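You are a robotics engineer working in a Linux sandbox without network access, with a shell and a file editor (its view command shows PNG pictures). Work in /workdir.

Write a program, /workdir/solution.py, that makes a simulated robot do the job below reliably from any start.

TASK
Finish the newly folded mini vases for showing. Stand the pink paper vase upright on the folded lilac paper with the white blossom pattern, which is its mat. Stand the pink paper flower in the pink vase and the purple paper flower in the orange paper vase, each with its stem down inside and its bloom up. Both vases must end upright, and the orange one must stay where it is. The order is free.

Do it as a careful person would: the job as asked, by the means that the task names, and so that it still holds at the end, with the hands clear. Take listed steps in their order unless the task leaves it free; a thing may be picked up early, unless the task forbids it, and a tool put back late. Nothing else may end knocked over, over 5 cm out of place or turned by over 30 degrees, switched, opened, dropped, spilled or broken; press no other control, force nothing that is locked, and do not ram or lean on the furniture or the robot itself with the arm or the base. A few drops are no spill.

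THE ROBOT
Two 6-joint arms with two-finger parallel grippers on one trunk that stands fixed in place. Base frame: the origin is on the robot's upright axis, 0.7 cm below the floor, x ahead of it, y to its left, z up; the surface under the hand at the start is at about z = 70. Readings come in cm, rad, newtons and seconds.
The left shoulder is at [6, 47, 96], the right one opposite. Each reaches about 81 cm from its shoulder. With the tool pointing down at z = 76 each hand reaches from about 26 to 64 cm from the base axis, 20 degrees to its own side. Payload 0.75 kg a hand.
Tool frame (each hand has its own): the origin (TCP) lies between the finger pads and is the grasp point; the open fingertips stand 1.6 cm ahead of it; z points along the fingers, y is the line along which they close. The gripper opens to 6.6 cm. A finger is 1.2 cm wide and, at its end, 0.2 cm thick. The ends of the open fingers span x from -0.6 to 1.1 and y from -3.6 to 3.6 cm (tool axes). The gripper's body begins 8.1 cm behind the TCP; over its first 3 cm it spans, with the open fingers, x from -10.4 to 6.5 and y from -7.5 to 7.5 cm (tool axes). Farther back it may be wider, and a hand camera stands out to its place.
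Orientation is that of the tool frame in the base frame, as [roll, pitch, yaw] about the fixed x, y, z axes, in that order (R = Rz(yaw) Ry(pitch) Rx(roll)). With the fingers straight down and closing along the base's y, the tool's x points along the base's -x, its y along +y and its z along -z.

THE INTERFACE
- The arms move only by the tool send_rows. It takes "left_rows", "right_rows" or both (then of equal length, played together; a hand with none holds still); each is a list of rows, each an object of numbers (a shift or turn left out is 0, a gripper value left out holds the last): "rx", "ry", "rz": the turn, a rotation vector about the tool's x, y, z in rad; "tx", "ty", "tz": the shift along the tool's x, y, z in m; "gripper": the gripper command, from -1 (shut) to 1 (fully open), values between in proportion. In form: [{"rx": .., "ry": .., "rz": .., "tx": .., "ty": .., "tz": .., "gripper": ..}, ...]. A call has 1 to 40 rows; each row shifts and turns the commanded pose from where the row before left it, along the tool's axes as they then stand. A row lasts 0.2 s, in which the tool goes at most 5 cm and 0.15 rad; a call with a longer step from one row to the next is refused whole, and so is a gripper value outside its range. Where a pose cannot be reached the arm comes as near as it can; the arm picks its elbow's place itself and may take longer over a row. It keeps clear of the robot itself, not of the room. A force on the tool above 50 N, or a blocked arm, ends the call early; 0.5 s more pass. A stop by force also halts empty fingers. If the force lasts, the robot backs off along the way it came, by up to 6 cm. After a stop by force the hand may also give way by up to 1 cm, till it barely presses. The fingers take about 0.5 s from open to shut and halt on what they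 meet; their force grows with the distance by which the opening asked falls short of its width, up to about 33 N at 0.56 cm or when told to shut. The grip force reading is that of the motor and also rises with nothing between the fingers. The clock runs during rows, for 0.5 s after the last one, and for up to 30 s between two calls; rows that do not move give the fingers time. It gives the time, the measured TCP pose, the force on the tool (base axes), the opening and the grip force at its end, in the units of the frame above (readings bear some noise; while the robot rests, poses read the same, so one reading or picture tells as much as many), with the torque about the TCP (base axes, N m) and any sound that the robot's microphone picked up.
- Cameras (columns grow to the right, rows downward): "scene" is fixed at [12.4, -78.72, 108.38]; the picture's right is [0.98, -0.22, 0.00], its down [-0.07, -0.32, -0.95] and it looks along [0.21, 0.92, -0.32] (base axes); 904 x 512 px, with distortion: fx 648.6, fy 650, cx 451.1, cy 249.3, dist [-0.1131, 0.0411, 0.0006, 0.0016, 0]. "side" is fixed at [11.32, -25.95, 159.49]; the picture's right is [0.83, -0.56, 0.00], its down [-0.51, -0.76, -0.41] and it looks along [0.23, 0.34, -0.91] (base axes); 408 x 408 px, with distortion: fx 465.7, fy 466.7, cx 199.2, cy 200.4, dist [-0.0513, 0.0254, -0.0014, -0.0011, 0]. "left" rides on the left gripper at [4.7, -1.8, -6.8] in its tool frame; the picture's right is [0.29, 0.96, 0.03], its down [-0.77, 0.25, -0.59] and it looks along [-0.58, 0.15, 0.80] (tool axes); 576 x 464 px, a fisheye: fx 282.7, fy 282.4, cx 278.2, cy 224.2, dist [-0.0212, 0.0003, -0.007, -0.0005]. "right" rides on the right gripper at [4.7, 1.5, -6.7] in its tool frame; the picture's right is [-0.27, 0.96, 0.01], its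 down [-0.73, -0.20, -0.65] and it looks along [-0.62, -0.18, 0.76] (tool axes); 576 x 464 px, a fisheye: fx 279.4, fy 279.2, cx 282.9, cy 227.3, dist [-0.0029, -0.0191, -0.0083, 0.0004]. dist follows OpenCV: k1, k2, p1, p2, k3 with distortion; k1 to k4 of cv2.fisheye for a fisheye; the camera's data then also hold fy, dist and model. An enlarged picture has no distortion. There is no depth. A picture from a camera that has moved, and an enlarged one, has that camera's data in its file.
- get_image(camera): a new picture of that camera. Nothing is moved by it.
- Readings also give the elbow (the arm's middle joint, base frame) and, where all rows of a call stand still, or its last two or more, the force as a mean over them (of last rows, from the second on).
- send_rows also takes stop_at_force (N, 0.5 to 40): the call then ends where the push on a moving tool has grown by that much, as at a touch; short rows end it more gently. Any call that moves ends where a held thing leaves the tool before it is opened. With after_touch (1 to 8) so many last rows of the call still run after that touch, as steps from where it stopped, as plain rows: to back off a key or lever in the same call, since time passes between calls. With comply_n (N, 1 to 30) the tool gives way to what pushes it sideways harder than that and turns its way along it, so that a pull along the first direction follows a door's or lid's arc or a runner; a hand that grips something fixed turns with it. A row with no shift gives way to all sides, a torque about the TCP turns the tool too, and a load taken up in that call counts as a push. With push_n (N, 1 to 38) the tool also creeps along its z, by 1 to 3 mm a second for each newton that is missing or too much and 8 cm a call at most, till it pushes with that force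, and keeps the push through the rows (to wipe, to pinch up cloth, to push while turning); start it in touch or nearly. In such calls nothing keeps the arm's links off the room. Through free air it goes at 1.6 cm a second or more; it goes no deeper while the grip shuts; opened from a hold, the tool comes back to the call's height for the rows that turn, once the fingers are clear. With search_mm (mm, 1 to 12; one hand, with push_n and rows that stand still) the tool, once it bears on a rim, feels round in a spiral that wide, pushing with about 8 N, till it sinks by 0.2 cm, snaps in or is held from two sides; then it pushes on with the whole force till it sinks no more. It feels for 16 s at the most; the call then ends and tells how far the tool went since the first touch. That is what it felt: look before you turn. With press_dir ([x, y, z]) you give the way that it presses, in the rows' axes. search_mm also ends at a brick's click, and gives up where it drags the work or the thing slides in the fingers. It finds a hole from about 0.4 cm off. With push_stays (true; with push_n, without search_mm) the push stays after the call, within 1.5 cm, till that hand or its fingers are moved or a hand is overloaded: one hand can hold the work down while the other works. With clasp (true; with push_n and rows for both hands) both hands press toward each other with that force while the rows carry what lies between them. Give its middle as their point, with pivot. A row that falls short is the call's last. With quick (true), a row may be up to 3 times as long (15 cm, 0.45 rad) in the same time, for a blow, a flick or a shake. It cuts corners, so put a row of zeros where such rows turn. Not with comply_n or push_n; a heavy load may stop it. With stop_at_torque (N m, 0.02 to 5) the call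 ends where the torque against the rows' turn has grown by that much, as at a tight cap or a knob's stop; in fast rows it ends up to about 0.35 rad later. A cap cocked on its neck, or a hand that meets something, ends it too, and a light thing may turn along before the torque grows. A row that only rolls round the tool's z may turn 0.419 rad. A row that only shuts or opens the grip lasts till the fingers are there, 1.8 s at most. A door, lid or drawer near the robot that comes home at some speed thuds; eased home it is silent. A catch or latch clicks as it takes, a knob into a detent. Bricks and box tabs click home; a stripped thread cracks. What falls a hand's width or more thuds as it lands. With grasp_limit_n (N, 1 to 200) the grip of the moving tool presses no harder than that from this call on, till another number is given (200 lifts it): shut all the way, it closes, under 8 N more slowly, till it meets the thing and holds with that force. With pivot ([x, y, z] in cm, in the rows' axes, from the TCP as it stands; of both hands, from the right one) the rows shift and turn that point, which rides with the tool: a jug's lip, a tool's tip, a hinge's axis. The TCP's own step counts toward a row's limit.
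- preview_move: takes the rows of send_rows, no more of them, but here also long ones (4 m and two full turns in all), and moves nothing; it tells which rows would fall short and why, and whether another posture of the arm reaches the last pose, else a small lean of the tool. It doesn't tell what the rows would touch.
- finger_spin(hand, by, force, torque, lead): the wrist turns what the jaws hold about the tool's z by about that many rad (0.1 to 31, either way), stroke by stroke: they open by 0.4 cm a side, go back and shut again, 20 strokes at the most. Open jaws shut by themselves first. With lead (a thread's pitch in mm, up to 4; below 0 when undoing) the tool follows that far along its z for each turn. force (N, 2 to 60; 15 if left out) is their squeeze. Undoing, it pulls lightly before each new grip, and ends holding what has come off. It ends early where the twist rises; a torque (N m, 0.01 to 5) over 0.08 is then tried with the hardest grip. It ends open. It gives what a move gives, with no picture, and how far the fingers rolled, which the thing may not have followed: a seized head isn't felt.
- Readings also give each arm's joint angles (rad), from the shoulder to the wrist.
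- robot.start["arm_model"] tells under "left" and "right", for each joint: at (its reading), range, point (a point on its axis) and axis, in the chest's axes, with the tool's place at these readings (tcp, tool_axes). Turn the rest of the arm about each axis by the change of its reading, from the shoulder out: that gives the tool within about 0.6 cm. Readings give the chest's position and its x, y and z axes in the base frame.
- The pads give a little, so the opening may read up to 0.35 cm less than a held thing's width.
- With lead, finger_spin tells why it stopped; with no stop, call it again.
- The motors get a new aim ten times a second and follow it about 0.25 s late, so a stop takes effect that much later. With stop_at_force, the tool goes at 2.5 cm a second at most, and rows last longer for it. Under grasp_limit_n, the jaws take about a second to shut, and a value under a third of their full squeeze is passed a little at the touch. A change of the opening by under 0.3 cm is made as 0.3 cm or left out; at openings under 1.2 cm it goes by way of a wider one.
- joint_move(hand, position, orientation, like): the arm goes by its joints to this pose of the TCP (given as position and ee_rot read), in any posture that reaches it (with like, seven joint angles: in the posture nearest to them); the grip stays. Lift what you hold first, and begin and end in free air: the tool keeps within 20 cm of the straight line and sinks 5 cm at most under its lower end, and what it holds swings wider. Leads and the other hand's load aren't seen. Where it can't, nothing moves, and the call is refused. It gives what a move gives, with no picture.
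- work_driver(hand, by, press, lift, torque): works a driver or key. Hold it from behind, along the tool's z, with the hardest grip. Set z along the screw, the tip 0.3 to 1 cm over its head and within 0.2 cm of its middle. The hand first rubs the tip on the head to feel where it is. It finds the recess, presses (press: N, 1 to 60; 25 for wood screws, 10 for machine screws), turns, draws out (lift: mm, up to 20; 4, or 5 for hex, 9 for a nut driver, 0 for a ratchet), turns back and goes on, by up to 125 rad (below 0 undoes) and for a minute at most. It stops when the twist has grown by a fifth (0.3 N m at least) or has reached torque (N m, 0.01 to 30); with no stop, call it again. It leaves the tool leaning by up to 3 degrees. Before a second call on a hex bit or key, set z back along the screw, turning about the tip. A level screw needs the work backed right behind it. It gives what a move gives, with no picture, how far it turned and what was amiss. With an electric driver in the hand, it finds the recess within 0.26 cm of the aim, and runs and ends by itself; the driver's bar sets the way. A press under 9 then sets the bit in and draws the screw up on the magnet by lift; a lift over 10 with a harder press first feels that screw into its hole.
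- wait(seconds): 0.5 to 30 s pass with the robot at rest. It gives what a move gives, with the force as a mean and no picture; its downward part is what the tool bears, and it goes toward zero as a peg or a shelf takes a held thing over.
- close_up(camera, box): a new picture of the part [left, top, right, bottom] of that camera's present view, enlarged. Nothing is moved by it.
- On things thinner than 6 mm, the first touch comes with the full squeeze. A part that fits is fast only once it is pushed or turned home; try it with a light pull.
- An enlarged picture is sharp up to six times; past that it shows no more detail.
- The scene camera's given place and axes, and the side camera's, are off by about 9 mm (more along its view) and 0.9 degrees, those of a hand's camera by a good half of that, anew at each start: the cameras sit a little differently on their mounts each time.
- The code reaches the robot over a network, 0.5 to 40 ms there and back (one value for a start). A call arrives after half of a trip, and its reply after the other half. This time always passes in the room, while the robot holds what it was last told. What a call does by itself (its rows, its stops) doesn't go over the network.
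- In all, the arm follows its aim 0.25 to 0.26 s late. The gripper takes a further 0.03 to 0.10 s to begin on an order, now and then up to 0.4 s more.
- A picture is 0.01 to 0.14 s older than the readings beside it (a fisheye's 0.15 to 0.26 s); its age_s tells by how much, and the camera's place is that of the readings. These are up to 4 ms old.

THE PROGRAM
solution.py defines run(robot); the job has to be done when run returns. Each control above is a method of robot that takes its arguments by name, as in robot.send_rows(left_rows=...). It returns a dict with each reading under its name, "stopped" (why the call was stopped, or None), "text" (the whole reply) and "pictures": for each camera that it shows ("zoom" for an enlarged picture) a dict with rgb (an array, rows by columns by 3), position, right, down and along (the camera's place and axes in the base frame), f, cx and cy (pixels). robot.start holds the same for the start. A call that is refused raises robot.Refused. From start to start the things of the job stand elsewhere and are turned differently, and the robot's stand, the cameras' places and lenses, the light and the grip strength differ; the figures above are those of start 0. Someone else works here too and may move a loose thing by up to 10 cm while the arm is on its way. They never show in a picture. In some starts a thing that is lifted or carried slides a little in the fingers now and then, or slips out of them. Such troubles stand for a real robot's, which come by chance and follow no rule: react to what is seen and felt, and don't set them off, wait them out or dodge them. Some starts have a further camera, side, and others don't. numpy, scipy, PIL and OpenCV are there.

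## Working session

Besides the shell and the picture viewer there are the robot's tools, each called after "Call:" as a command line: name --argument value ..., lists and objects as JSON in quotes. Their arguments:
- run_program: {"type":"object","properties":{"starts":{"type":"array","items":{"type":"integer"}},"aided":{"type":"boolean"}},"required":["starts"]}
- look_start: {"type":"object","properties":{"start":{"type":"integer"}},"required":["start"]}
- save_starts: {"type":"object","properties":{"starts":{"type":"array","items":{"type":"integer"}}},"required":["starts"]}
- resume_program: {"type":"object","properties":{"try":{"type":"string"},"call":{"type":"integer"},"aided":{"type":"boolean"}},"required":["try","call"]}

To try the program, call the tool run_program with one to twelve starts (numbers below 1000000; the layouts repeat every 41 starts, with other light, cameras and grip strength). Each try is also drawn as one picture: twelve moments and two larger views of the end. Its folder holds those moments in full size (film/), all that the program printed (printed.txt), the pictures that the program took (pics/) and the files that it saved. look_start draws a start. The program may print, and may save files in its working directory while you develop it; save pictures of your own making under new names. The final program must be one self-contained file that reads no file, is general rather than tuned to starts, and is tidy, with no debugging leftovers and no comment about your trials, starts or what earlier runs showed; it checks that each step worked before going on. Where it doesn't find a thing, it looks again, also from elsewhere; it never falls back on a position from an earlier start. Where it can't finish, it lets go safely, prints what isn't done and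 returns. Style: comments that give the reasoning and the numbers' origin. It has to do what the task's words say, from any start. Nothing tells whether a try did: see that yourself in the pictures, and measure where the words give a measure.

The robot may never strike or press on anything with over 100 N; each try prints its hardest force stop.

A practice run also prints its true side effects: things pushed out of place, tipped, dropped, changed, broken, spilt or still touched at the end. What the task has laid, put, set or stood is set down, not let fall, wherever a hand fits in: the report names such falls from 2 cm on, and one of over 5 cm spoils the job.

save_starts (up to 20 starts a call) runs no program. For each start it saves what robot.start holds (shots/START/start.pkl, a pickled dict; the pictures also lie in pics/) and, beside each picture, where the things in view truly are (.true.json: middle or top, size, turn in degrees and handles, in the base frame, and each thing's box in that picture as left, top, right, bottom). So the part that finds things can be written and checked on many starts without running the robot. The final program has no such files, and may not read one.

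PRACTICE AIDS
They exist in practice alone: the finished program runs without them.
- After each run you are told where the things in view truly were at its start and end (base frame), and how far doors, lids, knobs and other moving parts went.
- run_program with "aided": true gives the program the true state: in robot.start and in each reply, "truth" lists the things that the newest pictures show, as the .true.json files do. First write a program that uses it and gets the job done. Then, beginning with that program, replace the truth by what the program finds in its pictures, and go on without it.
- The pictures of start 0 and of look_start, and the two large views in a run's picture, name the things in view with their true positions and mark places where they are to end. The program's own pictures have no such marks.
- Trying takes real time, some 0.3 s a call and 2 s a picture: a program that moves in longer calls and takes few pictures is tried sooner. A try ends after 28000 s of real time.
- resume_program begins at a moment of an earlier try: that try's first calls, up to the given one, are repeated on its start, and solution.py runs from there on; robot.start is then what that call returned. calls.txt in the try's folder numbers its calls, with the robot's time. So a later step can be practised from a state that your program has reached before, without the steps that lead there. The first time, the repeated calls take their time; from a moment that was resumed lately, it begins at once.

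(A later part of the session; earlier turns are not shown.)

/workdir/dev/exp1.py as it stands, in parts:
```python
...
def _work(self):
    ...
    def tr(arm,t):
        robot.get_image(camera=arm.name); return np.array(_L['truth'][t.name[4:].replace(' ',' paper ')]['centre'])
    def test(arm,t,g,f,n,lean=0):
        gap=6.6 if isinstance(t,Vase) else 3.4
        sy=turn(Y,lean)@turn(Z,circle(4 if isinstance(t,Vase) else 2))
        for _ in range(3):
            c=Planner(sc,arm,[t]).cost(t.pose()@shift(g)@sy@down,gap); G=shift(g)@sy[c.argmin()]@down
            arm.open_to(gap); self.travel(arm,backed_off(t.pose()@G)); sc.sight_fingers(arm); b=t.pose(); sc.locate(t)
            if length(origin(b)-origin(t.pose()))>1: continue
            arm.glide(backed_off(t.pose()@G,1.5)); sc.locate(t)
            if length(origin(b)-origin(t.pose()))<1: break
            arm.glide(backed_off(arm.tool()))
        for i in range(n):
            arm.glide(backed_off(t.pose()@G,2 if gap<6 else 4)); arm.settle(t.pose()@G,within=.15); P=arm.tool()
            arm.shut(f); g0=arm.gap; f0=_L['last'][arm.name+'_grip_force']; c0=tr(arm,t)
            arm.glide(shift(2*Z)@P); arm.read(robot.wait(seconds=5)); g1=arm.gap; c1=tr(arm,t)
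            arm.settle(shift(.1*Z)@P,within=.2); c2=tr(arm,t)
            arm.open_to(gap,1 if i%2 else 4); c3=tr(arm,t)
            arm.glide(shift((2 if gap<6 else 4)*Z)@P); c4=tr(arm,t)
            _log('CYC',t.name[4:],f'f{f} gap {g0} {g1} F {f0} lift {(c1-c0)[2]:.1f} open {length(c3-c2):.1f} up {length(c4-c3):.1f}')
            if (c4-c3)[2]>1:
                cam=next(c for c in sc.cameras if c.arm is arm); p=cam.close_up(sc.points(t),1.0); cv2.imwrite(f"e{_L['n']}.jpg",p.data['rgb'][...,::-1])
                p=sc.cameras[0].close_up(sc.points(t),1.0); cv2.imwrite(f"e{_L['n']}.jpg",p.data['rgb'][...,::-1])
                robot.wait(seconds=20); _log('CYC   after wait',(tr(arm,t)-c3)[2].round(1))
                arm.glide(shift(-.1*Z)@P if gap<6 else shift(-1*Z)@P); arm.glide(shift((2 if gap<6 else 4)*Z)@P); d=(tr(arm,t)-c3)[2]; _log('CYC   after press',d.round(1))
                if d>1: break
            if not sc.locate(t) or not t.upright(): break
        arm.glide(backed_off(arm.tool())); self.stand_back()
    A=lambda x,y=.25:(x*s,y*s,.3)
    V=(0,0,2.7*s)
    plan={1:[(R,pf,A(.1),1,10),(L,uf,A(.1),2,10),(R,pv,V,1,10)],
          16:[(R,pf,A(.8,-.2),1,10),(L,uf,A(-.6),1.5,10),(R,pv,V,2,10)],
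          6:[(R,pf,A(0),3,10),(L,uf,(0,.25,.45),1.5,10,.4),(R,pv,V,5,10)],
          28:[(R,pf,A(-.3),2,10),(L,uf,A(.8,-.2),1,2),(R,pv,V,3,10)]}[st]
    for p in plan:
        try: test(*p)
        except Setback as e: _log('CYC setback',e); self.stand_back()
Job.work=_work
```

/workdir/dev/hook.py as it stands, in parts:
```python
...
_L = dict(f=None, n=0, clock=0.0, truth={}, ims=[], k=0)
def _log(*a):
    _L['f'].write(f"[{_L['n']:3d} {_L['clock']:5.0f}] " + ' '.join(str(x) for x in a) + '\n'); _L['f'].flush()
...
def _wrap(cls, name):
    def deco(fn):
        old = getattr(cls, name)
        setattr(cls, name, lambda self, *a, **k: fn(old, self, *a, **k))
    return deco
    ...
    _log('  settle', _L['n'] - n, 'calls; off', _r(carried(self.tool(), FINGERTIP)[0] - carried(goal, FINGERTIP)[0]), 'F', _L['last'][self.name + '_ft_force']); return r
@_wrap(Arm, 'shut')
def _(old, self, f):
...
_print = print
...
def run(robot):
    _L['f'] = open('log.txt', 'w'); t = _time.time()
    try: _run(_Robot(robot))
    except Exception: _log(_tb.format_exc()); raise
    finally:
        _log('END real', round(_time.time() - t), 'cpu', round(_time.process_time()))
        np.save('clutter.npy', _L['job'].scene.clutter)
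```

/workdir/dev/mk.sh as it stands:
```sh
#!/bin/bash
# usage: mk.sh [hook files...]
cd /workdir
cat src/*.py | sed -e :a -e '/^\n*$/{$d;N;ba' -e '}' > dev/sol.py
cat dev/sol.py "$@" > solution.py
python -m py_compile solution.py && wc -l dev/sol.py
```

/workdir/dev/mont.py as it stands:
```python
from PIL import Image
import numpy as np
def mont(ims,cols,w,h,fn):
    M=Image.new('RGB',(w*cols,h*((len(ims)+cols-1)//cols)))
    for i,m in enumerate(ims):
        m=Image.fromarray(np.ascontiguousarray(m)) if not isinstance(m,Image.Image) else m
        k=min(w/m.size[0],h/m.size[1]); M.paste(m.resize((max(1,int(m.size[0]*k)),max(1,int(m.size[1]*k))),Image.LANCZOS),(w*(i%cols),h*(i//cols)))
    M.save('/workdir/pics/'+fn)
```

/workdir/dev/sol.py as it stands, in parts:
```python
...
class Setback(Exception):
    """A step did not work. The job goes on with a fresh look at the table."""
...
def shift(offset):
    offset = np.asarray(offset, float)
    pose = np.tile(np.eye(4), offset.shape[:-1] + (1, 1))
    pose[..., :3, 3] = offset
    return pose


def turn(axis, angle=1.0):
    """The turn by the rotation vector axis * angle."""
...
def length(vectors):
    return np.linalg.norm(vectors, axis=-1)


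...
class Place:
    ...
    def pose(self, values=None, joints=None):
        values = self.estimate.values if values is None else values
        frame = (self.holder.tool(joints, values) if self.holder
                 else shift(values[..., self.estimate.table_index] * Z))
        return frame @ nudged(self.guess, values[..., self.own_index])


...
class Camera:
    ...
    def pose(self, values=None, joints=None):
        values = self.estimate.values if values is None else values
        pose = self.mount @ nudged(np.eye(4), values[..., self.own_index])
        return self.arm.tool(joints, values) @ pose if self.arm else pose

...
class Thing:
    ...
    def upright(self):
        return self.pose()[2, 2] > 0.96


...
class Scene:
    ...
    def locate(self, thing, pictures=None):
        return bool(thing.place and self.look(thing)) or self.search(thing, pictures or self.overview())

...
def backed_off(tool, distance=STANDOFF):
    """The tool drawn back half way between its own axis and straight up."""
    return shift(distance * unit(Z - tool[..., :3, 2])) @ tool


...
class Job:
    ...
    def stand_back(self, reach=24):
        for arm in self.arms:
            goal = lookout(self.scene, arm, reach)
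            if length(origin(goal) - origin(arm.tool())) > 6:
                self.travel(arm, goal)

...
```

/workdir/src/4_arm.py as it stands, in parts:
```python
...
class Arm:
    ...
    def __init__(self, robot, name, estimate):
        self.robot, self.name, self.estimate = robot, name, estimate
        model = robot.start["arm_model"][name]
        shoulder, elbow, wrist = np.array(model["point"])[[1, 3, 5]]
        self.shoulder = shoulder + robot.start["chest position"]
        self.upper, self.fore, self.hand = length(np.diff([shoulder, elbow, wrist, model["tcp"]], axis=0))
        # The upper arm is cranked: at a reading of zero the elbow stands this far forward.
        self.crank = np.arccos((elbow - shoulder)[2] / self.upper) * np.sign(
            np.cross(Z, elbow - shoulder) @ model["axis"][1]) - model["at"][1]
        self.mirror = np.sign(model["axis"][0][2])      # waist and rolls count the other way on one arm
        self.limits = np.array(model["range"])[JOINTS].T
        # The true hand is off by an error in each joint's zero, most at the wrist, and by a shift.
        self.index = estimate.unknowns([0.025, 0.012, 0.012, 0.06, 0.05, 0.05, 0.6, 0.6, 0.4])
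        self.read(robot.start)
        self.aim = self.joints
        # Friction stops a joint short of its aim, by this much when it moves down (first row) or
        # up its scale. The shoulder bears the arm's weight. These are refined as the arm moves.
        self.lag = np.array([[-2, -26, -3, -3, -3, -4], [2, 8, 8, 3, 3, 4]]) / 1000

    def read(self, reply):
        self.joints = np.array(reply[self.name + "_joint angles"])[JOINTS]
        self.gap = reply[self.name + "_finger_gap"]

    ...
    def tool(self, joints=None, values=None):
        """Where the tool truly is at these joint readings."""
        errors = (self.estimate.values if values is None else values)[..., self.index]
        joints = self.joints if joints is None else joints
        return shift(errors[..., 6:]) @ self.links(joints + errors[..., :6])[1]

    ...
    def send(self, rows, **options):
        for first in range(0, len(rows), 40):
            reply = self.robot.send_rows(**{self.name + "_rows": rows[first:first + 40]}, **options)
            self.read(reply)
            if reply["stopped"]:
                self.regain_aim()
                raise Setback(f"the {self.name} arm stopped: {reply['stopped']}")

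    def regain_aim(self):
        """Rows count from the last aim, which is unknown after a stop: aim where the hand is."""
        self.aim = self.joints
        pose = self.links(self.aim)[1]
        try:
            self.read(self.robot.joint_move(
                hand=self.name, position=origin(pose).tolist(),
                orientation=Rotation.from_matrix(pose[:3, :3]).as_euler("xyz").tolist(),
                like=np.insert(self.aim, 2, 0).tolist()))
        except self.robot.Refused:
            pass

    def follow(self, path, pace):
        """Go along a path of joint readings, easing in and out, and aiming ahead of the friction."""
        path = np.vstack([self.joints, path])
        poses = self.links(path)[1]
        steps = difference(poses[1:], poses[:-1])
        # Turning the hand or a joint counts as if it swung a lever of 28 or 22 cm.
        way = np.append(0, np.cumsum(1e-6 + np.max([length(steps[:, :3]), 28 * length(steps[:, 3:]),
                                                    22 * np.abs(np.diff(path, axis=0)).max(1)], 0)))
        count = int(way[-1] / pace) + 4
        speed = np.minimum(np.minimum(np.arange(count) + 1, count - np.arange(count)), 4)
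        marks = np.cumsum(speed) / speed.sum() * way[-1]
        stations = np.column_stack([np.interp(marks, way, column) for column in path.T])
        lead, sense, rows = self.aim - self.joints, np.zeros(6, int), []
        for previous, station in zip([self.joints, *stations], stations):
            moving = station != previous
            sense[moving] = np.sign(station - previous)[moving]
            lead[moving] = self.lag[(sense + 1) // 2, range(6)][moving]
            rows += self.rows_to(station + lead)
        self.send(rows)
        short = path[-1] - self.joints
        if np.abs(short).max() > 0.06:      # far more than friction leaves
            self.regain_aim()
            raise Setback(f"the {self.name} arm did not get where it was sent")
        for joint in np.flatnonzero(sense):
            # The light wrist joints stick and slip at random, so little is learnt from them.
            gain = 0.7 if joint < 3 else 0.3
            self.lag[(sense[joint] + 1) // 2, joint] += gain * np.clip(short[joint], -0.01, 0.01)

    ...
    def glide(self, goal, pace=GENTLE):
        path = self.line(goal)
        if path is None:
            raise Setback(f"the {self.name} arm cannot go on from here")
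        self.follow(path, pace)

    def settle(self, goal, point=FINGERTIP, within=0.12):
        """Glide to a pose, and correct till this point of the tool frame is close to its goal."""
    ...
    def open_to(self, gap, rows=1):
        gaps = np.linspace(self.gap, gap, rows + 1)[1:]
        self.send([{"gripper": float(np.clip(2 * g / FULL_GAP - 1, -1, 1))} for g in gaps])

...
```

Call:
run_program --starts '[1,6,16,28]' --aided true

```text
start 1: the program crashed; ended at 467 s after 408 calls; force stops 1, the hardest at 50 N; side effects: purple flower broken; pink vase lies mostly off the cloth; picture: runs/013_start1/film.png
truly, at the start (base frame, cm): pink paper vase middle [32.7, -16.8, 74.6], turned -111.0 degrees; lilac blossom paper middle [55.5, -4.1, 72.1], its own corners [[59.3, 3.0, 72.0], [58.6, -11.5, 72.0], [58.6, -11.5, 72.0], [59.3, 3.0, 72.0]], 51% lying open; purple paper flower middle [32.8, 14.3, 72.5], turned -105.0 degrees; orange paper vase top [51.7, 11.2, 72.2], turned 7.0 degrees; pink paper flower middle [38.5, -29.8, 72.5], turned 81.0 degrees; pink paper vase top [32.7, -16.8, 72.2], turned -111.0 degrees; orange paper vase middle [51.7, 11.2, 74.6], turned 7.0 degrees; cotton swab middle [58.5, 8.0, 76.3], turned -22.0 degrees; cotton swab middle [58.0, 9.2, 75.9], turned -138.0 degrees; cotton swab middle [58.2, 8.3, 75.9], turned -47.0 degrees; cotton swab middle [58.2, 9.0, 75.9], turned -20.0 degrees; cotton swab middle [58.4, 8.4, 75.9], turned -91.0 degrees; cotton swab middle [58.8, 8.7, 75.9], turned -104.0 degrees; cotton swab middle [58.9, 8.0, 75.8], turned -130.0 degrees; cotton swab middle [59.0, 8.5, 75.8], turned -59.0 degrees; cotton swab middle [59.1, 8.7, 75.5], turned -90.0 degrees
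truly, at the end (base frame, cm): pink paper vase middle [32.7, -16.8, 74.6], turned -111.0 degrees; lilac blossom paper middle [55.5, -4.1, 72.1], its own corners [[59.3, 3.0, 72.0], [58.6, -11.5, 72.0], [58.6, -11.5, 72.0], [59.3, 3.0, 72.0]], 51% lying open; purple paper flower middle [33.0, 14.6, 72.3], turned -126.0 degrees; orange paper vase top [51.7, 11.2, 72.2], turned 7.0 degrees; pink paper flower middle [38.6, -29.8, 72.5], turned 85.0 degrees; pink paper vase top [32.7, -16.8, 72.2], turned -111.0 degrees
truly, parts that move: ink pad lid turns from 0 (shut) to 120 (open) degrees: -0 at the start, -0 to -0 on the way, -0 at the end
                                              ~~~~~~~~~~^^^^^^^^^^^^^^^^^^^^^^^
  File "solution.py", line 1375, in <lambda>
    setattr(cls, name, lambda self, *a, **k: fn(old, self, *a, **k))
                                             ~~^^^^^^^^^^^^^^^^^^^^
  File "solution.py", line 1419, in _
    n = _L['n']; r = old(self, goal, *a, **k)
                     ~~~^^^^^^^^^^^^^^^^^^^^^
  File "solution.py", line 699, in settle
    self.follow(np.where(np.abs(joints - self.joints) > 0.0015, joints, self.joints), SLOW)
    ~~~~~~~~~~~^^^^^^^^^^^^^^^^^^^^^^^^^^^^^^^^^^^^^^^^^^^^^^^^^^^^^^^^^^^^^^^^^^^^^^^^^^^^
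  File "solution.py", line 657, in follow
    self.send(rows)
    ~~~~~~~~~^^^^^^
  File "solution.py", line 625, in send
    raise Setback(f"the {self.name} arm stopped: {reply['stopped']}")
<run_path>.Setback: the left arm stopped: stopped in row 4 (left hand): the force on the tool passed its limit at 50 N (the readings are from after the stop); the commanded pose is now the measured one

During handling of the above exception, another exception occurred:

Traceback (most recent call last):
  File "solution.py", line 1439, in run
    try: _run(_Robot(robot))
         ~~~~^^^^^^^^^^^^^^^
  File "solution.py", line 1342, in run
    Job(robot).work()
    ~~~~~~~~~~~~~~~^^
  File "solution.py", line 1489, in _work
    except Setback as e: _log('CYC setback',e); self.stand_back()
                                                ~~~~~~~~~~~~~~~^^
  File "solution.py", line 1298, in stand_back
    self.travel(arm, goal)
    ~~~~~~~~~~~^^^^^^^^^^^
  File "solution.py", line 1375, in <lambda>
    setattr(cls, name, lambda self, *a, **k: fn(old, self, *a, **k))
                                             ~~^^^^^^^^^^^^^^^^^^^^
  File "solution.py", line 1426, in _
    r = old(self, arm, goal, *a, **k); _log('  travel', arm.name, _r(origin(goal), 1), 'off', _r(difference(arm.tool(), goal)[:3]), 'q', _r(arm.joints)); return r
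  File "solution.py", line 1292, in travel
    arm.follow(path, BRISK * 0.7 if load else BRISK)
    ~~~~~~~~~~^^^^^^^^^^^^^^^^^^^^^^^^^^^^^^^^^^^^^^
  File "solution.py", line 661, in follow
    raise Setback(f"the {self.name} arm did not get where it was sent")
<run_path>.Setback: the left arm did not get where it was sent

start 6: the program ran to its end; ended at 570 s after 443 calls; force stops 1, the hardest at 50 N; side effects: purple flower on the floor; pink flower broken; purple flower was dropped, not set down; pink vase lies mostly off the cloth; picture: runs/013_start6/film.png
truly, at the start (base frame, cm): pink paper vase middle [31.0, -7.3, 79.6], turned -156.0 degrees; lilac blossom paper middle [65.4, -11.3, 76.8], its own corners [[68.7, -3.4, 76.6], [69.5, -18.8, 76.6], [69.5, -18.8, 76.7], [68.7, -3.4, 76.7]], 51% lying open; purple paper flower middle [43.9, 10.4, 77.2], turned 44.0 degrees; orange paper vase top [54.6, -1.8, 76.8], turned 149.0 degrees; pink paper flower middle [46.2, -22.1, 77.2], turned 56.0 degrees; pink paper vase top [31.0, -7.3, 76.8], turned -156.0 degrees; orange paper vase middle [54.6, -1.8, 79.6], turned 149.0 degrees; cotton swab middle [64.0, 4.6, 80.7], turned -102.0 degrees; cotton swab middle [64.4, 5.4, 80.7], turned 11.0 degrees; cotton swab middle [64.3, 4.6, 80.7], turned 16.0 degrees; cotton swab middle [64.9, 5.6, 80.7], turned -5.0 degrees; cotton swab middle [64.7, 4.0, 80.7], turned -11.0 degrees; cotton swab middle [64.9, 4.2, 80.7], turned -55.0 degrees; cotton swab middle [65.0, 4.7, 80.7], turned -68.0 degrees; cotton swab middle [65.2, 3.9, 81.1], turned 14.0 degrees; cotton swab middle [65.3, 4.6, 80.6], turned -23.0 degrees
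truly, at the end (base frame, cm): pink paper vase middle [31.1, -6.5, 79.6], turned -155.0 degrees; lilac blossom paper middle [65.4, -11.3, 76.8], its own corners [[68.7, -3.4, 76.6], [69.5, -18.8, 76.6], [69.5, -18.8, 76.7], [68.7, -3.4, 76.7]], 51% lying open; purple paper flower middle [11.9, 39.3, 0.1], turned 5.0 degrees; orange paper vase top [54.6, -1.8, 76.8], turned 149.0 degrees; pink paper flower middle [46.2, -22.1, 76.9], turned 53.0 degrees; pink paper vase top [31.1, -6.5, 76.8], turned -155.0 degrees; bone folder middle [57.1, -40.9, 76.9], turned -5.0 degrees; wooden plaque middle [56.9, -55.5, 76.8], turned -53.0 degrees

start 16: the program ran to its end; ended at 491 s after 372 calls; force stops 0; side effects: pink vase broken; pink flower broken; purple flower is still touched; pink vase lies mostly off the cloth; picture: runs/013_start16/film.png
truly, at the start (base frame, cm): pink paper vase middle [42.5, -3.2, 80.2], turned -63.0 degrees; lilac blossom paper middle [67.6, -15.0, 77.5], its own corners [[71.2, -7.2, 77.4], [71.4, -22.7, 77.4], [71.3, -22.7, 77.4], [71.2, -7.2, 77.4]], 51% lying open; purple paper flower middle [44.8, 7.9, 78.0], turned 53.0 degrees; orange paper vase top [53.0, 18.3, 77.6], turned 0.0 degrees; pink paper flower middle [43.8, -13.7, 78.0], turned -127.0 degrees; pink paper vase top [42.5, -3.2, 77.6], turned -63.0 degrees; orange paper vase middle [53.0, 18.3, 80.2], turned 0.0 degrees
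truly, at the end (base frame, cm): pink paper vase middle [42.2, -3.3, 80.2], turned -65.0 degrees; lilac blossom paper middle [67.6, -15.0, 77.5], its own corners [[71.2, -7.2, 77.4], [71.4, -22.7, 77.4], [71.3, -22.7, 77.4], [71.2, -7.2, 77.4]], 51% lying open; purple paper flower middle [25.2, 34.0, 101.8], turned 104.0 degrees; orange paper vase top [53.0, 18.3, 77.6], turned 0.0 degrees; pink paper flower middle [49.8, -10.3, 78.0], turned -146.0 degrees; pink paper vase top [42.2, -3.3, 77.6], turned -65.0 degrees; orange paper vase middle [53.0, 18.3, 80.2], turned 0.0 degrees; red origami paper middle [61.3, 32.4, 77.4], its own corners [[52.9, 39.5, 77.4], [54.2, 24.1, 77.7], [69.6, 25.3, 77.4], [68.3, 40.8, 77.7]], 100% lying open

start 28: the program ran to its end; ended at 567 s after 468 calls; force stops 0; side effects: pink vase broken; purple flower broken; pink vase lies mostly off the cloth; picture: runs/013_start28/film.png
truly, at the start (base frame, cm): pink paper vase middle [33.6, -1.0, 71.3], turned -167.0 degrees; lilac blossom paper middle [51.7, -5.5, 68.8], its own corners [[55.4, 1.3, 68.7], [54.7, -12.6, 68.7], [54.6, -12.6, 68.7], [55.4, 1.3, 68.7]], 51% lying open; purple paper flower middle [25.1, 9.5, 69.2], turned -22.0 degrees; orange paper vase top [42.9, 8.9, 68.8], turned -58.0 degrees; pink paper flower middle [26.6, -14.3, 69.2], turned 11.0 degrees; pink paper vase top [33.6, -1.0, 68.8], turned -167.0 degrees; bone folder middle [46.1, -26.6, 68.9], turned -20.0 degrees; orange paper vase middle [42.9, 8.9, 71.3], turned -58.0 degrees; cotton swab middle [55.3, 16.2, 72.8], turned -26.0 degrees; cotton swab middle [55.0, 16.6, 72.4], turned -51.0 degrees; cotton swab middle [54.9, 17.4, 72.4], turned -142.0 degrees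; cotton swab middle [55.1, 17.2, 72.4], turned -24.0 degrees; cotton swab middle [55.3, 16.6, 72.4], turned -94.0 degrees; cotton swab middle [55.4, 16.4, 72.4], turned 22.0 degrees; cotton swab middle [55.4, 17.0, 72.5], turned -110.0 degrees; cotton swab middle [55.7, 16.9, 72.4], turned -108.0 degrees
truly, at the end (base frame, cm): pink paper vase middle [32.4, -2.1, 71.3], turned -166.0 degrees; lilac blossom paper middle [51.7, -5.5, 68.8], its own corners [[55.4, 1.3, 68.7], [54.7, -12.6, 68.7], [54.6, -12.6, 68.7], [55.4, 1.3, 68.7]], 51% lying open; purple paper flower middle [25.3, 10.4, 69.2], turned -35.0 degrees; orange paper vase top [42.9, 8.9, 68.8], turned -58.0 degrees; pink paper flower middle [26.5, -15.6, 69.2], turned 9.0 degrees; pink paper vase top [32.4, -2.1, 68.8], turned -166.0 degrees
truly, parts that move: ink pad lid turns from 0 (shut) to 120 (open) degrees: -0 at the start, -0 to -0 on the way, -0 at the end
```

```bash
cd /workdir; for s in 1 6 16 28; do echo $s; grep -E "CYC|PRINT|STOP|TEXT|Error" runs/013_start$s/log.txt | cut -c12-150 | sed 's/CYC//;s/flower/F/;s/vase/V/;s/purple/u/;s/pink/p/;s/ gap//;s/ lift/ L/;s/ open/ o/;s/ up/ u/' ; done
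```

```text
1
  p F f1 1.58 1.58 F 2.8 L 2.0 o 0.1 u 0.0
  p F f1 1.58 1.58 F 2.8 L 2.0 o 0.0 u 0.0
  p F f1 1.55 1.55 F 3.2 L 1.9 o 0.2 u 0.0
  p F f1 1.55 1.58 F 2.9 L 1.9 o 0.2 u 0.0
  p F f1 1.55 1.55 F 2.4 L 2.1 o 0.2 u 0.0
  p F f1 1.55 1.55 F 3.0 L 2.2 o 0.2 u 0.0
  p F f1 1.58 1.58 F 0.9 L 2.0 o 0.2 u 0.0
  p F f1 1.58 1.58 F 2.8 L 2.1 o 0.1 u 0.0
  p F f1 1.55 1.55 F 3.5 L 2.0 o 0.1 u 0.0
  p F f1 1.58 1.58 F 1.8 L 2.2 o 0.2 u 0.0
  u F f2 1.58 1.58 F 2.3 L 2.0 o 0.1 u 0.0
  u F f2 1.55 1.55 F 3.1 L 2.1 o 0.3 u 0.0
  u F f2 1.51 1.51 F 2.4 L 1.8 o 0.0 u 0.0
  u F f2 1.55 1.44 F 1.3 L 1.8 o 0.3 u 0.0
  u F f2 1.4 1.4 F 3.0 L 2.1 o 0.1 u 0.0
  u F f2 1.48 1.44 F 1.2 L 2.0 o 0.1 u 0.0
  u F f2 1.4 1.4 F 3.4 L 1.9 o 0.1 u 0.0
  u F f2 1.37 1.37 F 3.5 L 1.9 o 0.0 u 0.0
  u F f2 2.45 0.0 F 3.3 L 0.0 o 1.5 u 0.4
 STOPPED stopped in row 4 (left hand): the force on the tool passed its limit at 50 N (the readings are from after the stop); the commanded
  setback the left arm stopped: stopped in row 4 (left hand): the force on the tool passed its limit at 50 N (the readings are from afte
Setback as e: _log(' setback',e); self.stand_back()
6
  p F f3 1.68 1.68 F 3.7 L 1.7 o 0.2 u 0.0
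  p F f3 1.62 1.62 F 2.7 L 2.1 o 0.2 u 0.0
  p F f3 1.57 1.57 F 2.7 L 1.9 o 0.1 u 0.0
 STOPPED stopped in row 1 (right hand): the force on the tool passed its limit at 50 N (the readings are from after the stop); the commande
  setback the right arm stopped: stopped in row 1 (right hand): the force on the tool passed its limit at 50 N (the readings are from af
  u F f1.5 1.74 1.74 F 3.1 L 2.2 o 0.1 u 0.0
  u F f1.5 1.71 1.71 F 3.1 L 2.0 o 0.0 u 0.0
  u F f1.5 1.71 1.71 F 3.5 L 2.2 o 0.0 u 0.0
  u F f1.5 1.68 1.68 F 2.6 L 2.0 o 0.2 u 0.0
  u F f1.5 3.05 0.0 F 1.3 L 0.0 o 0.9 u 1.6
    after wait 1.8
    after press 1.8
  p V f5 4.45 4.45 F 4.1 L 1.8 o 0.0 u 0.0
  p V f5 4.4 4.4 F 5.6 L 1.9 o 0.1 u 0.0
  p V f5 4.23 4.23 F 5.6 L 2.1 o 0.2 u 0.0
  p V f5 4.48 4.48 F 3.9 L 1.9 o 0.1 u 0.0
  p V f5 4.42 4.42 F 4.7 L 1.7 o 0.0 u 0.0
  p V f5 4.48 4.48 F 3.8 L 1.8 o 0.0 u 0.0
  p V f5 4.34 4.34 F 4.5 L 2.1 o 0.0 u 0.0
  p V f5 4.28 4.28 F 4.7 L 2.5 o 0.4 u 0.0
  p V f5 4.42 4.4 F 4.3 L 2.0 o 0.1 u 0.0
  p V f5 4.34 4.34 F 4.1 L 2.2 o 0.3 u 0.0
16
  p F f1 0.29 0.3 F 3.3 L 1.7 o 0.4 u 0.1
  u F f1.5 1.62 1.61 F 2.7 L 1.1 o 0.4 u 0.0
  u F f1.5 1.64 1.64 F 3.5 L 1.7 o 0.2 u 0.0
  u F f1.5 2.8 0.0 F 1.8 L 0.0 o 0.1 u 1.5
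    after wait 1.5
    after press 1.7
  p V f2 4.02 3.98 F 8.6 L 2.2 o 0.3 u 0.0
  p V f2 3.92 3.98 F 1.7 L 2.0 o 0.1 u 0.0
  p V f2 3.78 3.8 F 3.2 L 2.0 o 0.4 u 0.0
  p V f2 3.77 3.8 F 1.9 L 2.6 o 0.6 u 0.0
  p V f2 3.96 3.96 F 1.4 L 2.5 o 0.5 u 0.0
  p V f2 4.15 4.15 F 1.2 L 1.5 o 0.0 u 0.0
  p V f2 3.79 3.81 F 2.8 L 2.1 o 0.3 u 0.0
  p V f2 3.99 3.99 F 1.0 L 2.1 o 0.4 u 0.0
  p V f2 4.16 4.16 F 1.6 L 2.0 o 0.1 u 0.0
 TEXT ['heard: crack']
  p V f2 3.79 3.68 F 9.1 L 2.3 o 0.3 u 0.0
28
  p F f2 1.6 1.6 F 3.7 L 1.9 o 0.2 u 0.0
  p F f2 1.6 1.6 F 2.6 L 1.9 o 0.2 u 0.0
  p F f2 1.6 1.6 F 3.8 L 1.9 o 0.1 u 0.0
  p F f2 1.6 1.6 F 3.2 L 2.0 o 0.2 u 0.0
  p F f2 1.56 1.56 F 2.0 L 2.0 o 0.2 u 0.0
  p F f2 1.56 1.56 F 3.2 L 2.0 o 0.0 u 0.0
  p F f2 1.6 1.6 F 4.5 L 2.0 o 0.2 u 0.0
  p F f2 1.56 1.56 F 2.2 L 2.0 o 0.1 u 0.0
  p F f2 1.6 1.6 F 3.1 L 1.9 o 0.1 u 0.0
  p F f2 1.6 1.6 F 3.2 L 1.9 o 0.1 u 0.0
  u F f1 0.24 0.24 F 3.4 L 1.9 o 0.8 u 0.0
  p V f3 3.84 3.84 F 3.9 L 1.3 o 0.1 u 0.0
  p V f3 4.01 4.01 F 2.4 L 1.9 o 0.1 u 0.0
  p V f3 3.5 3.54 F 5.9 L 2.2 o 0.3 u 0.0
  p V f3 3.67 3.64 F 4.3 L 2.5 o 1.5 u 3.7
    after wait 3.7
    after press -0.4
 TEXT ['heard: crack']
  p V f3 3.43 3.43 F 11.9 L 2.1 o 0.0 u 0.0
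  p V f3 3.23 3.26 F 2.3 L 1.9 o 0.3 u 0.0
  p V f3 3.06 3.16 F 1.4 L 2.1 o 0.2 u 0.0
  p V f3 3.26 3.26 F 2.8 L 2.0 o 0.0 u 0.0
  p V f3 3.3 3.3 F 2.1 L 2.0 o 0.1 u 0.0
  p V f3 3.3 3.3 F 2.3 L 2.2 o 0.1 u 0.0
```

```bash
cd /workdir && grep -B14 "STOPPED" runs/013_start6/log.txt | cut -c1-210; echo; grep -A32 "after press" runs/013_start16/log.txt | cut -c1-190 | tail -29; python - <<'E'
import sys,glob; sys.path.insert(0,'/workdir/dev')
from mont import *
fs=sorted(glob.glob('/workdir/runs/013_start*/e*.jpg'))
mont([Image.open(f) for f in fs],3,500,400,'a.png')
E
```

```text
[ 52    50]   note pink flower True [#49:0.71/0.84 #50:0.81/0.81 #51:0.88/0.92 #52:-] err scene:3.5 right:1.6 left:2.4 of 3 at [46.7, -22.3, 77.2] tilt 0 TRUE off [0.6, -0.3, -0.0] tilt 0
[ 55    55]   settle 2 calls; off [-0.05, 0.05, 0.0] F [0.4, 0.7, 4.6]
[ 56    58]   shut gap 1.62 force 2.7
[ 62    69]   settle 2 calls; off [-0.03, 0.03, 0.05] F [-2.9, -0.8, -7.8]
[ 67    71] CYC pink flower f3 gap 1.62 1.62 F 2.7 lift 2.1 open 0.2 up 0.0
[ 71    71]   note pink flower True [#68:0.72/0.85 #69:0.74/0.74 #70:0.86/0.90 #71:-] err scene:5.5 right:3.4 left:3.8 of 3 at [46.6, -22.2, 77.1] tilt 0 TRUE off [0.6, -0.3, -0.1] tilt 0
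[ 75    78]   settle 3 calls; off [0.11, -0.0, 0.1] F [0.9, 1.9, -8.0]
[ 76    80]   shut gap 1.57 force 2.7
[ 82    91]   settle 2 calls; off [0.01, 0.04, 0.04] F [3.8, 2.7, 5.0]
[ 87    94] CYC pink flower f3 gap 1.57 1.57 F 2.7 lift 1.9 open 0.1 up 0.0
[ 91    94]   note pink flower True [#88:0.73/0.86 #89:0.65/0.66 #90:0.87/0.92 #91:-] err right:5.0 left:5.3 of 3 at [46.9, -22.2, 77.1] tilt 1 TRUE off [0.8, -0.3, -0.1] tilt 0
[ 93    98]   settle 1 calls; off [0.11, 0.1, -0.0] F [0.2, -0.3, 5.0]
[ 94   104]   shut gap 2.52 force 2.7
[103   120]   settle 5 calls; off [0.02, -0.03, -0.17] F [3.4, 0.1, 18.2]
[105   121] STOPPED stopped in row 1 (right hand): the force on the tool passed its limit at 50 N (the readings are from after the stop); the commanded pose is now the measured one | clock: 121.0

[172   229]   note pink vase True [#169:0.97/0.99 #170:0.97/0.97 #171:0.25/0.81 #172:0.80/0.97] err scene:0.4 right:1.2 side:1.3 of 3 at [43.1, -3.3, 80.3] tilt 0 TRUE off [0.6, -0.1, 0.1] t
[177   231]   note pink vase True [#174:0.63/0.90 #175:0.99/0.99 #176:0.28/0.91 #177:0.43/0.95] err scene:0.3 right:0.6 side:0.8 of 3 at [43.1, -3.3, 80.3] tilt 0 TRUE off [0.6, -0.1, 0.1] t
[179   237]   settle 1 calls; off [-0.05, -0.09, -0.04] F [3.8, 4.2, 5.0]
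[180   240]   shut gap 4.02 force 8.6
[185   250]   settle 1 calls; off [-0.02, -0.02, 0.01] F [3.7, 4.8, 4.8]
[190   254] CYC pink vase f2 gap 4.02 3.98 F 8.6 lift 2.2 open 0.3 up 0.0
[194   254]   note pink vase True [#191:0.79/0.98 #192:0.99/0.99 #193:0.23/0.81 #194:0.66/0.95] err scene:0.6 right:0.5 side:0.8 of 3 at [43.2, -3.4, 80.3] tilt 0 TRUE off [0.6, -0.1, 0.1] t
[201   266]   settle 6 calls; off [0.18, 0.07, 0.22] F [-0.2, -0.5, 4.6]
[202   269]   shut gap 3.92 force 1.7
[208   280]   settle 2 calls; off [-0.03, -0.03, -0.19] F [-17.8, -20.0, 0.3]
[213   283] CYC pink vase f2 gap 3.92 3.98 F 1.7 lift 2.0 open 0.1 up 0.0
[217   283]   note pink vase True [#214:0.87/0.97 #215:0.90/0.90 #216:0.28/0.95 #217:0.51/0.87] err scene:1.9 right:2.9 side:0.9 of 3 at [43.0, -3.5, 80.3] tilt 0 TRUE off [0.5, -0.1, 0.1] t
[220   290]   settle 2 calls; off [0.05, 0.01, 0.0] F [3.1, 5.4, 4.9]
[221   293]   shut gap 3.78 force 3.2
[226   303]   settle 1 calls; off [0.12, 0.04, 0.08] F [4.6, 4.2, 5.6]
[231   306] CYC pink vase f2 gap 3.78 3.8 F 3.2 lift 2.0 open 0.4 up 0.0
[235   306]   note pink vase True [#232:0.74/0.93 #233:0.89/0.89 #234:0.26/0.98 #235:0.60/0.84] err scene:1.9 right:3.4 side:0.6 of 3 at [43.2, -3.3, 80.3] tilt 0 TRUE off [0.5, -0.1, 0.1] t
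[237   312]   settle 1 calls; off [-0.01, -0.07, -0.02] F [5.0, 4.8, 4.6]
[238   315]   shut gap 3.77 force 1.9
[244   326]   settle 2 calls; off [-0.02, -0.03, 0.07] F [-17.5, -20.4, 0.2]
[249   329] CYC pink vase f2 gap 3.77 3.8 F 1.9 lift 2.6 open 0.6 up 0.0
[253   329]   note pink vase True [#250:0.80/0.97 #251:0.90/0.90 #252:0.23/0.98 #253:0.64/0.89] err scene:2.0 right:2.2 side:0.8 of 3 at [43.4, -3.3, 80.2] tilt 0 TRUE off [0.5, -0.1, 0.0] t
[255   334]   settle 1 calls; off [-0.0, -0.04, 0.01] F [3.9, 4.8, 5.8]
[256   337]   shut gap 3.96 force 1.4
[261   347]   settle 1 calls; off [0.02, 0.03, 0.01] F [3.4, 4.1, 6.0]
[266   351] CYC pink vase f2 gap 3.96 3.96 F 1.4 lift 2.5 open 0.5 up 0.0
[270   351]   note pink vase True [#267:0.78/0.97 #268:0.89/0.89 #269:0.20/0.96 #270:0.61/0.88] err scene:1.8 right:2.5 side:0.6 of 3 at [43.5, -3.3, 80.2] tilt 0 TRUE off [0.5, -0.1, 0.0] t
[277   363]   settle 6 calls; off [0.02, -0.01, 0.08] F [-2.3, -1.9, -8.2]
[278   366]   shut gap 4.15 force 1.2
```

View /workdir/pics/a.png

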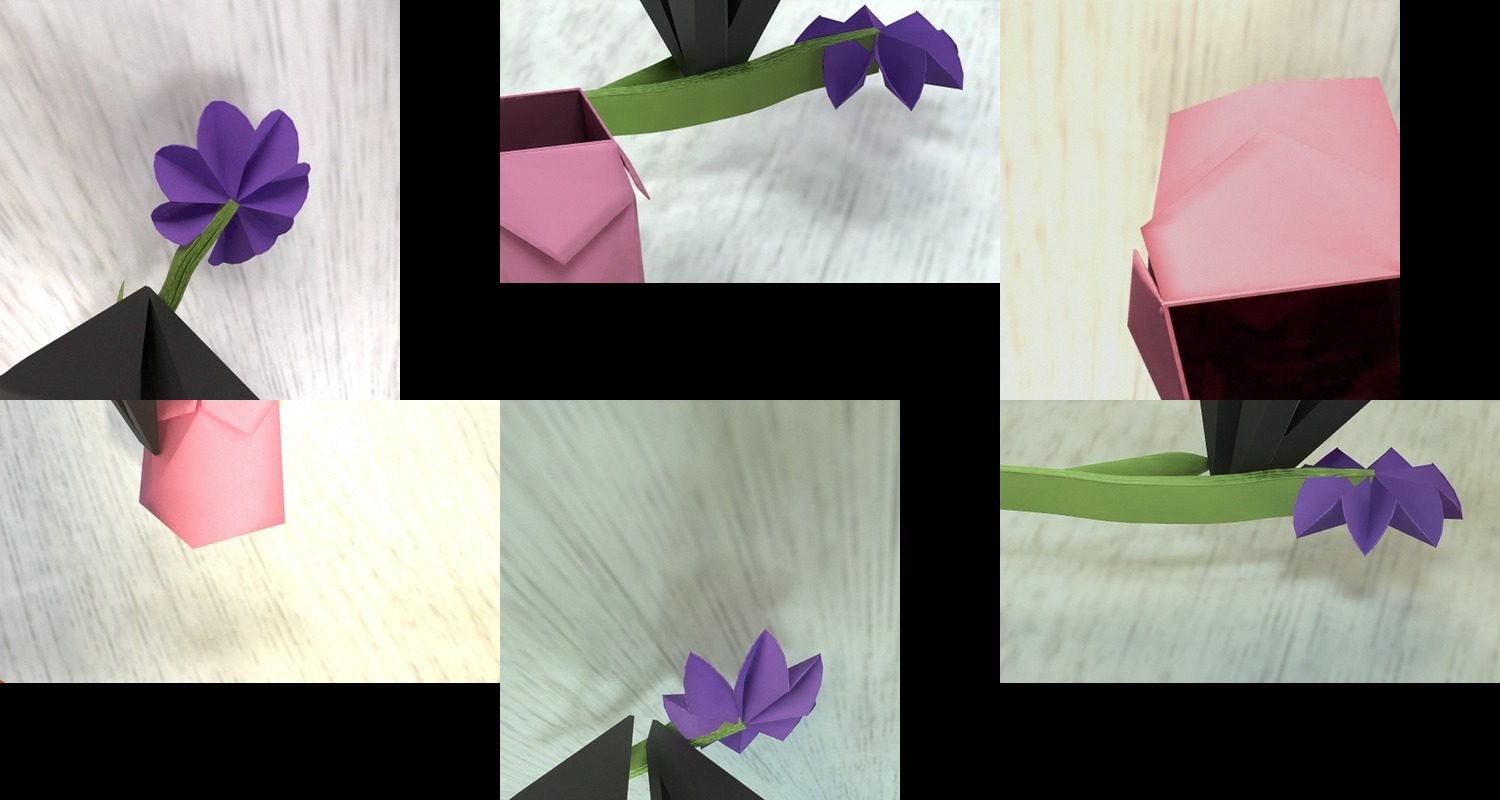

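```bash
cd /workdir
python - <<'E'
p='/workdir/src/4_arm.py'; s=open(p).read()
a=s.index('    def regain_aim'); b=s.index('    def follow')
s=s[:a]+s[b:]
s=s.replace('''                self.regain_aim()
                raise Setback(f"the {self.name} arm stopped''','''                self.aim = self.joints      # a stop resets the aim that rows count from
                raise Setback(f"the {self.name} arm stopped''')
s=s.replace("            self.regain_aim()\n","            self.aim = self.joints\n")
open(p,'w').write(s)
p='/workdir/dev/hook.py'; s=open(p).read()
s=s.replace('''@_wrap(Arm, 'shut')''','''@_wrap(Arm, 'follow')
def _(old, self, path, *a, **k):
    q0, a0 = self.joints, self.aim
    try: return old(self, path, *a, **k)
    finally: _L.setdefault('mv', []).append((self.name, _L['n'], q0, a0, np.atleast_2d(path)[-1], self.aim, self.joints))
@_wrap(Arm, 'shut')''')
s=s.replace('''        np.save('clutter''','''        _pickle.dump(_L.get('mv'), open('mv.pkl', 'wb'))
        np.save('clutter''')
s=s.replace("    except Exception: _log(_tb.format_exc()); raise","    except Exception: _log('CRASH', _tb.format_exc()); _print('CRASH')")
open(p,'w').write(s)
s=open('/workdir/dev/exp1.py').read()
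a=s.index("        for i in range(n):"); b=s.index("    for p in plan:")
s=s[:a]+'''        for i in range(n):
            arm.glide(backed_off(t.pose()@G,2 if gap<6 else 4)); arm.settle(t.pose()@G,within=.2); P=arm.tool()
            W=(4.34 if gap>6 else 1.6)*s; lim,under=f; tt=_L['clock']
            arm.send([{'gripper':float(2*(W-under)/6.6-1) if under else -1.}],grasp_limit_n=lim); hist=[]
            for k in range(3):
                hist.append(f"{arm.gap-W:.2f}/{_L['last'][arm.name+'_grip_force']}")
                if k==0: tt=_L['clock']-tt
                arm.read(robot.wait(seconds=.7))
            for k in range(8):
                if arm.gap>W+.1: arm.read(robot.wait(seconds=.7)); hist.append(f"{arm.gap-W:.2f}")
            c0=tr(arm,t)
            arm.glide(shift(2*Z)@P); arm.read(robot.wait(seconds=5)); g1=arm.gap; c1=tr(arm,t)
            if (c1-c0)[2]>.8: arm.settle(shift(.15*Z)@P,within=.25)
            c2=tr(arm,t)
            arm.open_to(gap); c3=tr(arm,t); go=arm.gap
            arm.glide(shift((2 if gap<6 else 4)*Z)@P); c4=tr(arm,t)
            _log('CYC',*hist,f'{g1-W:.2f} t{tt:.1f} L{(c1-c0)[2]:.1f} o{length(c3-c2):.1f} g{go:.1f} u{length(c4-c3):.1f}')
            if (c4-c3)[2]>1: break
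            if not sc.locate(t) or not t.upright(): break
        arm.glide(backed_off(arm.tool())); self.stand_back()
    A=(-.05*s,.28*s,.45)
    V=(0,0,2.7*s)
    plan={1:[(R,pf,A,(200,.1),6,.4),(L,uf,A,(1,.25),6,.4),(R,pv,V,(1,0),8)],
          16:[(R,pf,A,(1,.15),6,.4),(L,uf,A,(1,0),6,.4),(R,pv,V,(1,.6),8)],
          28:[(R,pf,A,(1,.25),6,.4),(L,uf,A,(200,.15),6,.4),(R,pv,V,(200,.4),8)]}[st]
'''+s[b:]
s=s.replace("        sy=turn(Y,lean)@","        _log('CYC',t.name,f,round(s,3)); sy=turn(Z,.14 if lean else 0)@turn(Y,lean)@")
open('/workdir/dev/exp1.py','w').write(s)
E
dev/mk.sh dev/hook.py dev/exp1.py; grep -h -m1 scale runs/013_start*/log.txt
```

```text
1330 dev/sol.py
[ 22     8]   table 72.40 scale 0.983 clutter 2029
[ 23     7]   table 78.24 scale 1.040 clutter 1169
[ 27     8]   table 68.63 scale 0.999 clutter 1724
[ 23     9]   table 76.56 scale 1.120 clutter 820
```

Call:
run_program --starts '[1,16,28]' --aided true

```text
start 1: the program ran to its end; ended at 437 s after 382 calls; force stops 0; side effects: pink vase broken; pink flower broken; pink vase lies mostly off the cloth; picture: runs/014_start1/film.png
truly, at the start (base frame, cm): pink paper vase middle [32.7, -16.8, 74.6], turned -111.0 degrees; lilac blossom paper middle [55.5, -4.1, 72.1], its own corners [[59.3, 3.0, 72.0], [58.6, -11.5, 72.0], [58.6, -11.5, 72.0], [59.3, 3.0, 72.0]], 51% lying open; purple paper flower middle [32.8, 14.3, 72.5], turned -105.0 degrees; orange paper vase top [51.7, 11.2, 72.2], turned 7.0 degrees; pink paper flower middle [38.5, -29.8, 72.5], turned 81.0 degrees; pink paper vase top [32.7, -16.8, 72.2], turned -111.0 degrees; orange paper vase middle [51.7, 11.2, 74.6], turned 7.0 degrees; cotton swab middle [58.5, 8.0, 76.3], turned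 -22.0 degrees; cotton swab middle [58.0, 9.2, 75.9], turned -138.0 degrees; cotton swab middle [58.2, 8.3, 75.9], turned -47.0 degrees; cotton swab middle [58.2, 9.0, 75.9], turned -20.0 degrees; cotton swab middle [58.4, 8.4, 75.9], turned -91.0 degrees; cotton swab middle [58.8, 8.7, 75.9], turned -104.0 degrees; cotton swab middle [58.9, 8.0, 75.8], turned -130.0 degrees; cotton swab middle [59.0, 8.5, 75.8], turned -59.0 degrees; cotton swab middle [59.1, 8.7, 75.5], turned -90.0 degrees
truly, at the end (base frame, cm): pink paper vase middle [32.0, -15.8, 74.6], turned -122.0 degrees; lilac blossom paper middle [55.5, -4.1, 72.1], its own corners [[59.3, 3.0, 72.0], [58.6, -11.5, 72.0], [58.6, -11.5, 72.0], [59.3, 3.0, 72.0]], 51% lying open; purple paper flower middle [32.7, 14.3, 72.5], turned -103.0 degrees; orange paper vase top [51.7, 11.2, 72.2], turned 7.0 degrees; pink paper flower middle [29.5, -27.8, 72.5], turned 81.0 degrees; pink paper vase top [32.0, -15.8, 72.2], turned -122.0 degrees
truly, parts that move: ink pad lid turns from 0 (shut) to 120 (open) degrees: -0 at the start, -0 to -0 on the way, -0 at the end

start 16: the program ran to its end; ended at 487 s after 410 calls; force stops 0; side effects: pink vase is still touched; pink vase lies mostly off the cloth; picture: runs/014_start16/film.png
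truly, at the start (base frame, cm): pink paper vase middle [42.5, -3.2, 80.2], turned -63.0 degrees; lilac blossom paper middle [67.6, -15.0, 77.5], its own corners [[71.2, -7.2, 77.4], [71.4, -22.7, 77.4], [71.3, -22.7, 77.4], [71.2, -7.2, 77.4]], 51% lying open; purple paper flower middle [44.8, 7.9, 78.0], turned 53.0 degrees; orange paper vase top [53.0, 18.3, 77.6], turned 0.0 degrees; pink paper flower middle [43.8, -13.7, 78.0], turned -127.0 degrees; pink paper vase top [42.5, -3.2, 77.6], turned -63.0 degrees; orange paper vase middle [53.0, 18.3, 80.2], turned 0.0 degrees
truly, at the end (base frame, cm): pink paper vase middle [19.7, -28.3, 103.0], turned 142.0 degrees; lilac blossom paper middle [67.6, -15.0, 77.5], its own corners [[71.2, -7.2, 77.4], [71.4, -22.7, 77.4], [71.3, -22.7, 77.4], [71.2, -7.2, 77.4]], 51% lying open; purple paper flower middle [44.9, 7.7, 78.0], turned 46.0 degrees; orange paper vase top [53.0, 18.3, 77.6], turned 0.0 degrees; pink paper flower middle [40.6, -19.1, 78.0], turned -129.0 degrees; pink paper vase top [19.8, -27.8, 100.5], turned 142.0 degrees; orange paper vase middle [53.0, 18.3, 80.2], turned 0.0 degrees

start 28: the program ran to its end; ended at 379 s after 340 calls; force stops 0; side effects: pink vase is still touched; pink vase lies mostly off the cloth; picture: runs/014_start28/film.png
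truly, at the start (base frame, cm): pink paper vase middle [33.6, -1.0, 71.3], turned -167.0 degrees; lilac blossom paper middle [51.7, -5.5, 68.8], its own corners [[55.4, 1.3, 68.7], [54.7, -12.6, 68.7], [54.6, -12.6, 68.7], [55.4, 1.3, 68.7]], 51% lying open; purple paper flower middle [25.1, 9.5, 69.2], turned -22.0 degrees; orange paper vase top [42.9, 8.9, 68.8], turned -58.0 degrees; pink paper flower middle [26.6, -14.3, 69.2], turned 11.0 degrees; pink paper vase top [33.6, -1.0, 68.8], turned -167.0 degrees; bone folder middle [46.1, -26.6, 68.9], turned -20.0 degrees; orange paper vase middle [42.9, 8.9, 71.3], turned -58.0 degrees; cotton swab middle [55.3, 16.2, 72.8], turned -26.0 degrees; cotton swab middle [55.0, 16.6, 72.4], turned -51.0 degrees; cotton swab middle [54.9, 17.4, 72.4], turned -142.0 degrees; cotton swab middle [55.1, 17.2, 72.4], turned -24.0 degrees; cotton swab middle [55.3, 16.6, 72.4], turned -94.0 degrees; cotton swab middle [55.4, 16.4, 72.4], turned 22.0 degrees; cotton swab middle [55.4, 17.0, 72.5], turned -110.0 degrees; cotton swab middle [55.7, 16.9, 72.4], turned -108.0 degrees
truly, at the end (base frame, cm): pink paper vase middle [2.9, -23.9, 101.8], turned -49.0 degrees; lilac blossom paper middle [51.7, -5.5, 68.8], its own corners [[55.4, 1.3, 68.7], [54.7, -12.6, 68.7], [54.6, -12.6, 68.7], [55.4, 1.3, 68.7]], 51% lying open; purple paper flower middle [25.1, 8.6, 69.2], turned -34.0 degrees; orange paper vase top [42.9, 8.9, 68.8], turned -58.0 degrees; pink paper flower middle [26.9, -14.4, 69.2], turned 12.0 degrees; pink paper vase top [3.3, -23.6, 99.4], turned -49.0 degrees; red origami paper middle [48.9, 37.3, 68.7], its own corners [[41.8, 44.1, 68.7], [42.0, 30.3, 69.0], [55.9, 30.5, 68.7], [55.7, 44.3,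 69.0]], 100% lying open
truly, parts that move: ink pad lid turns from 0 (shut) to 120 (open) degrees: -0 at the start, -0 to -0 on the way, -0 at the end
```

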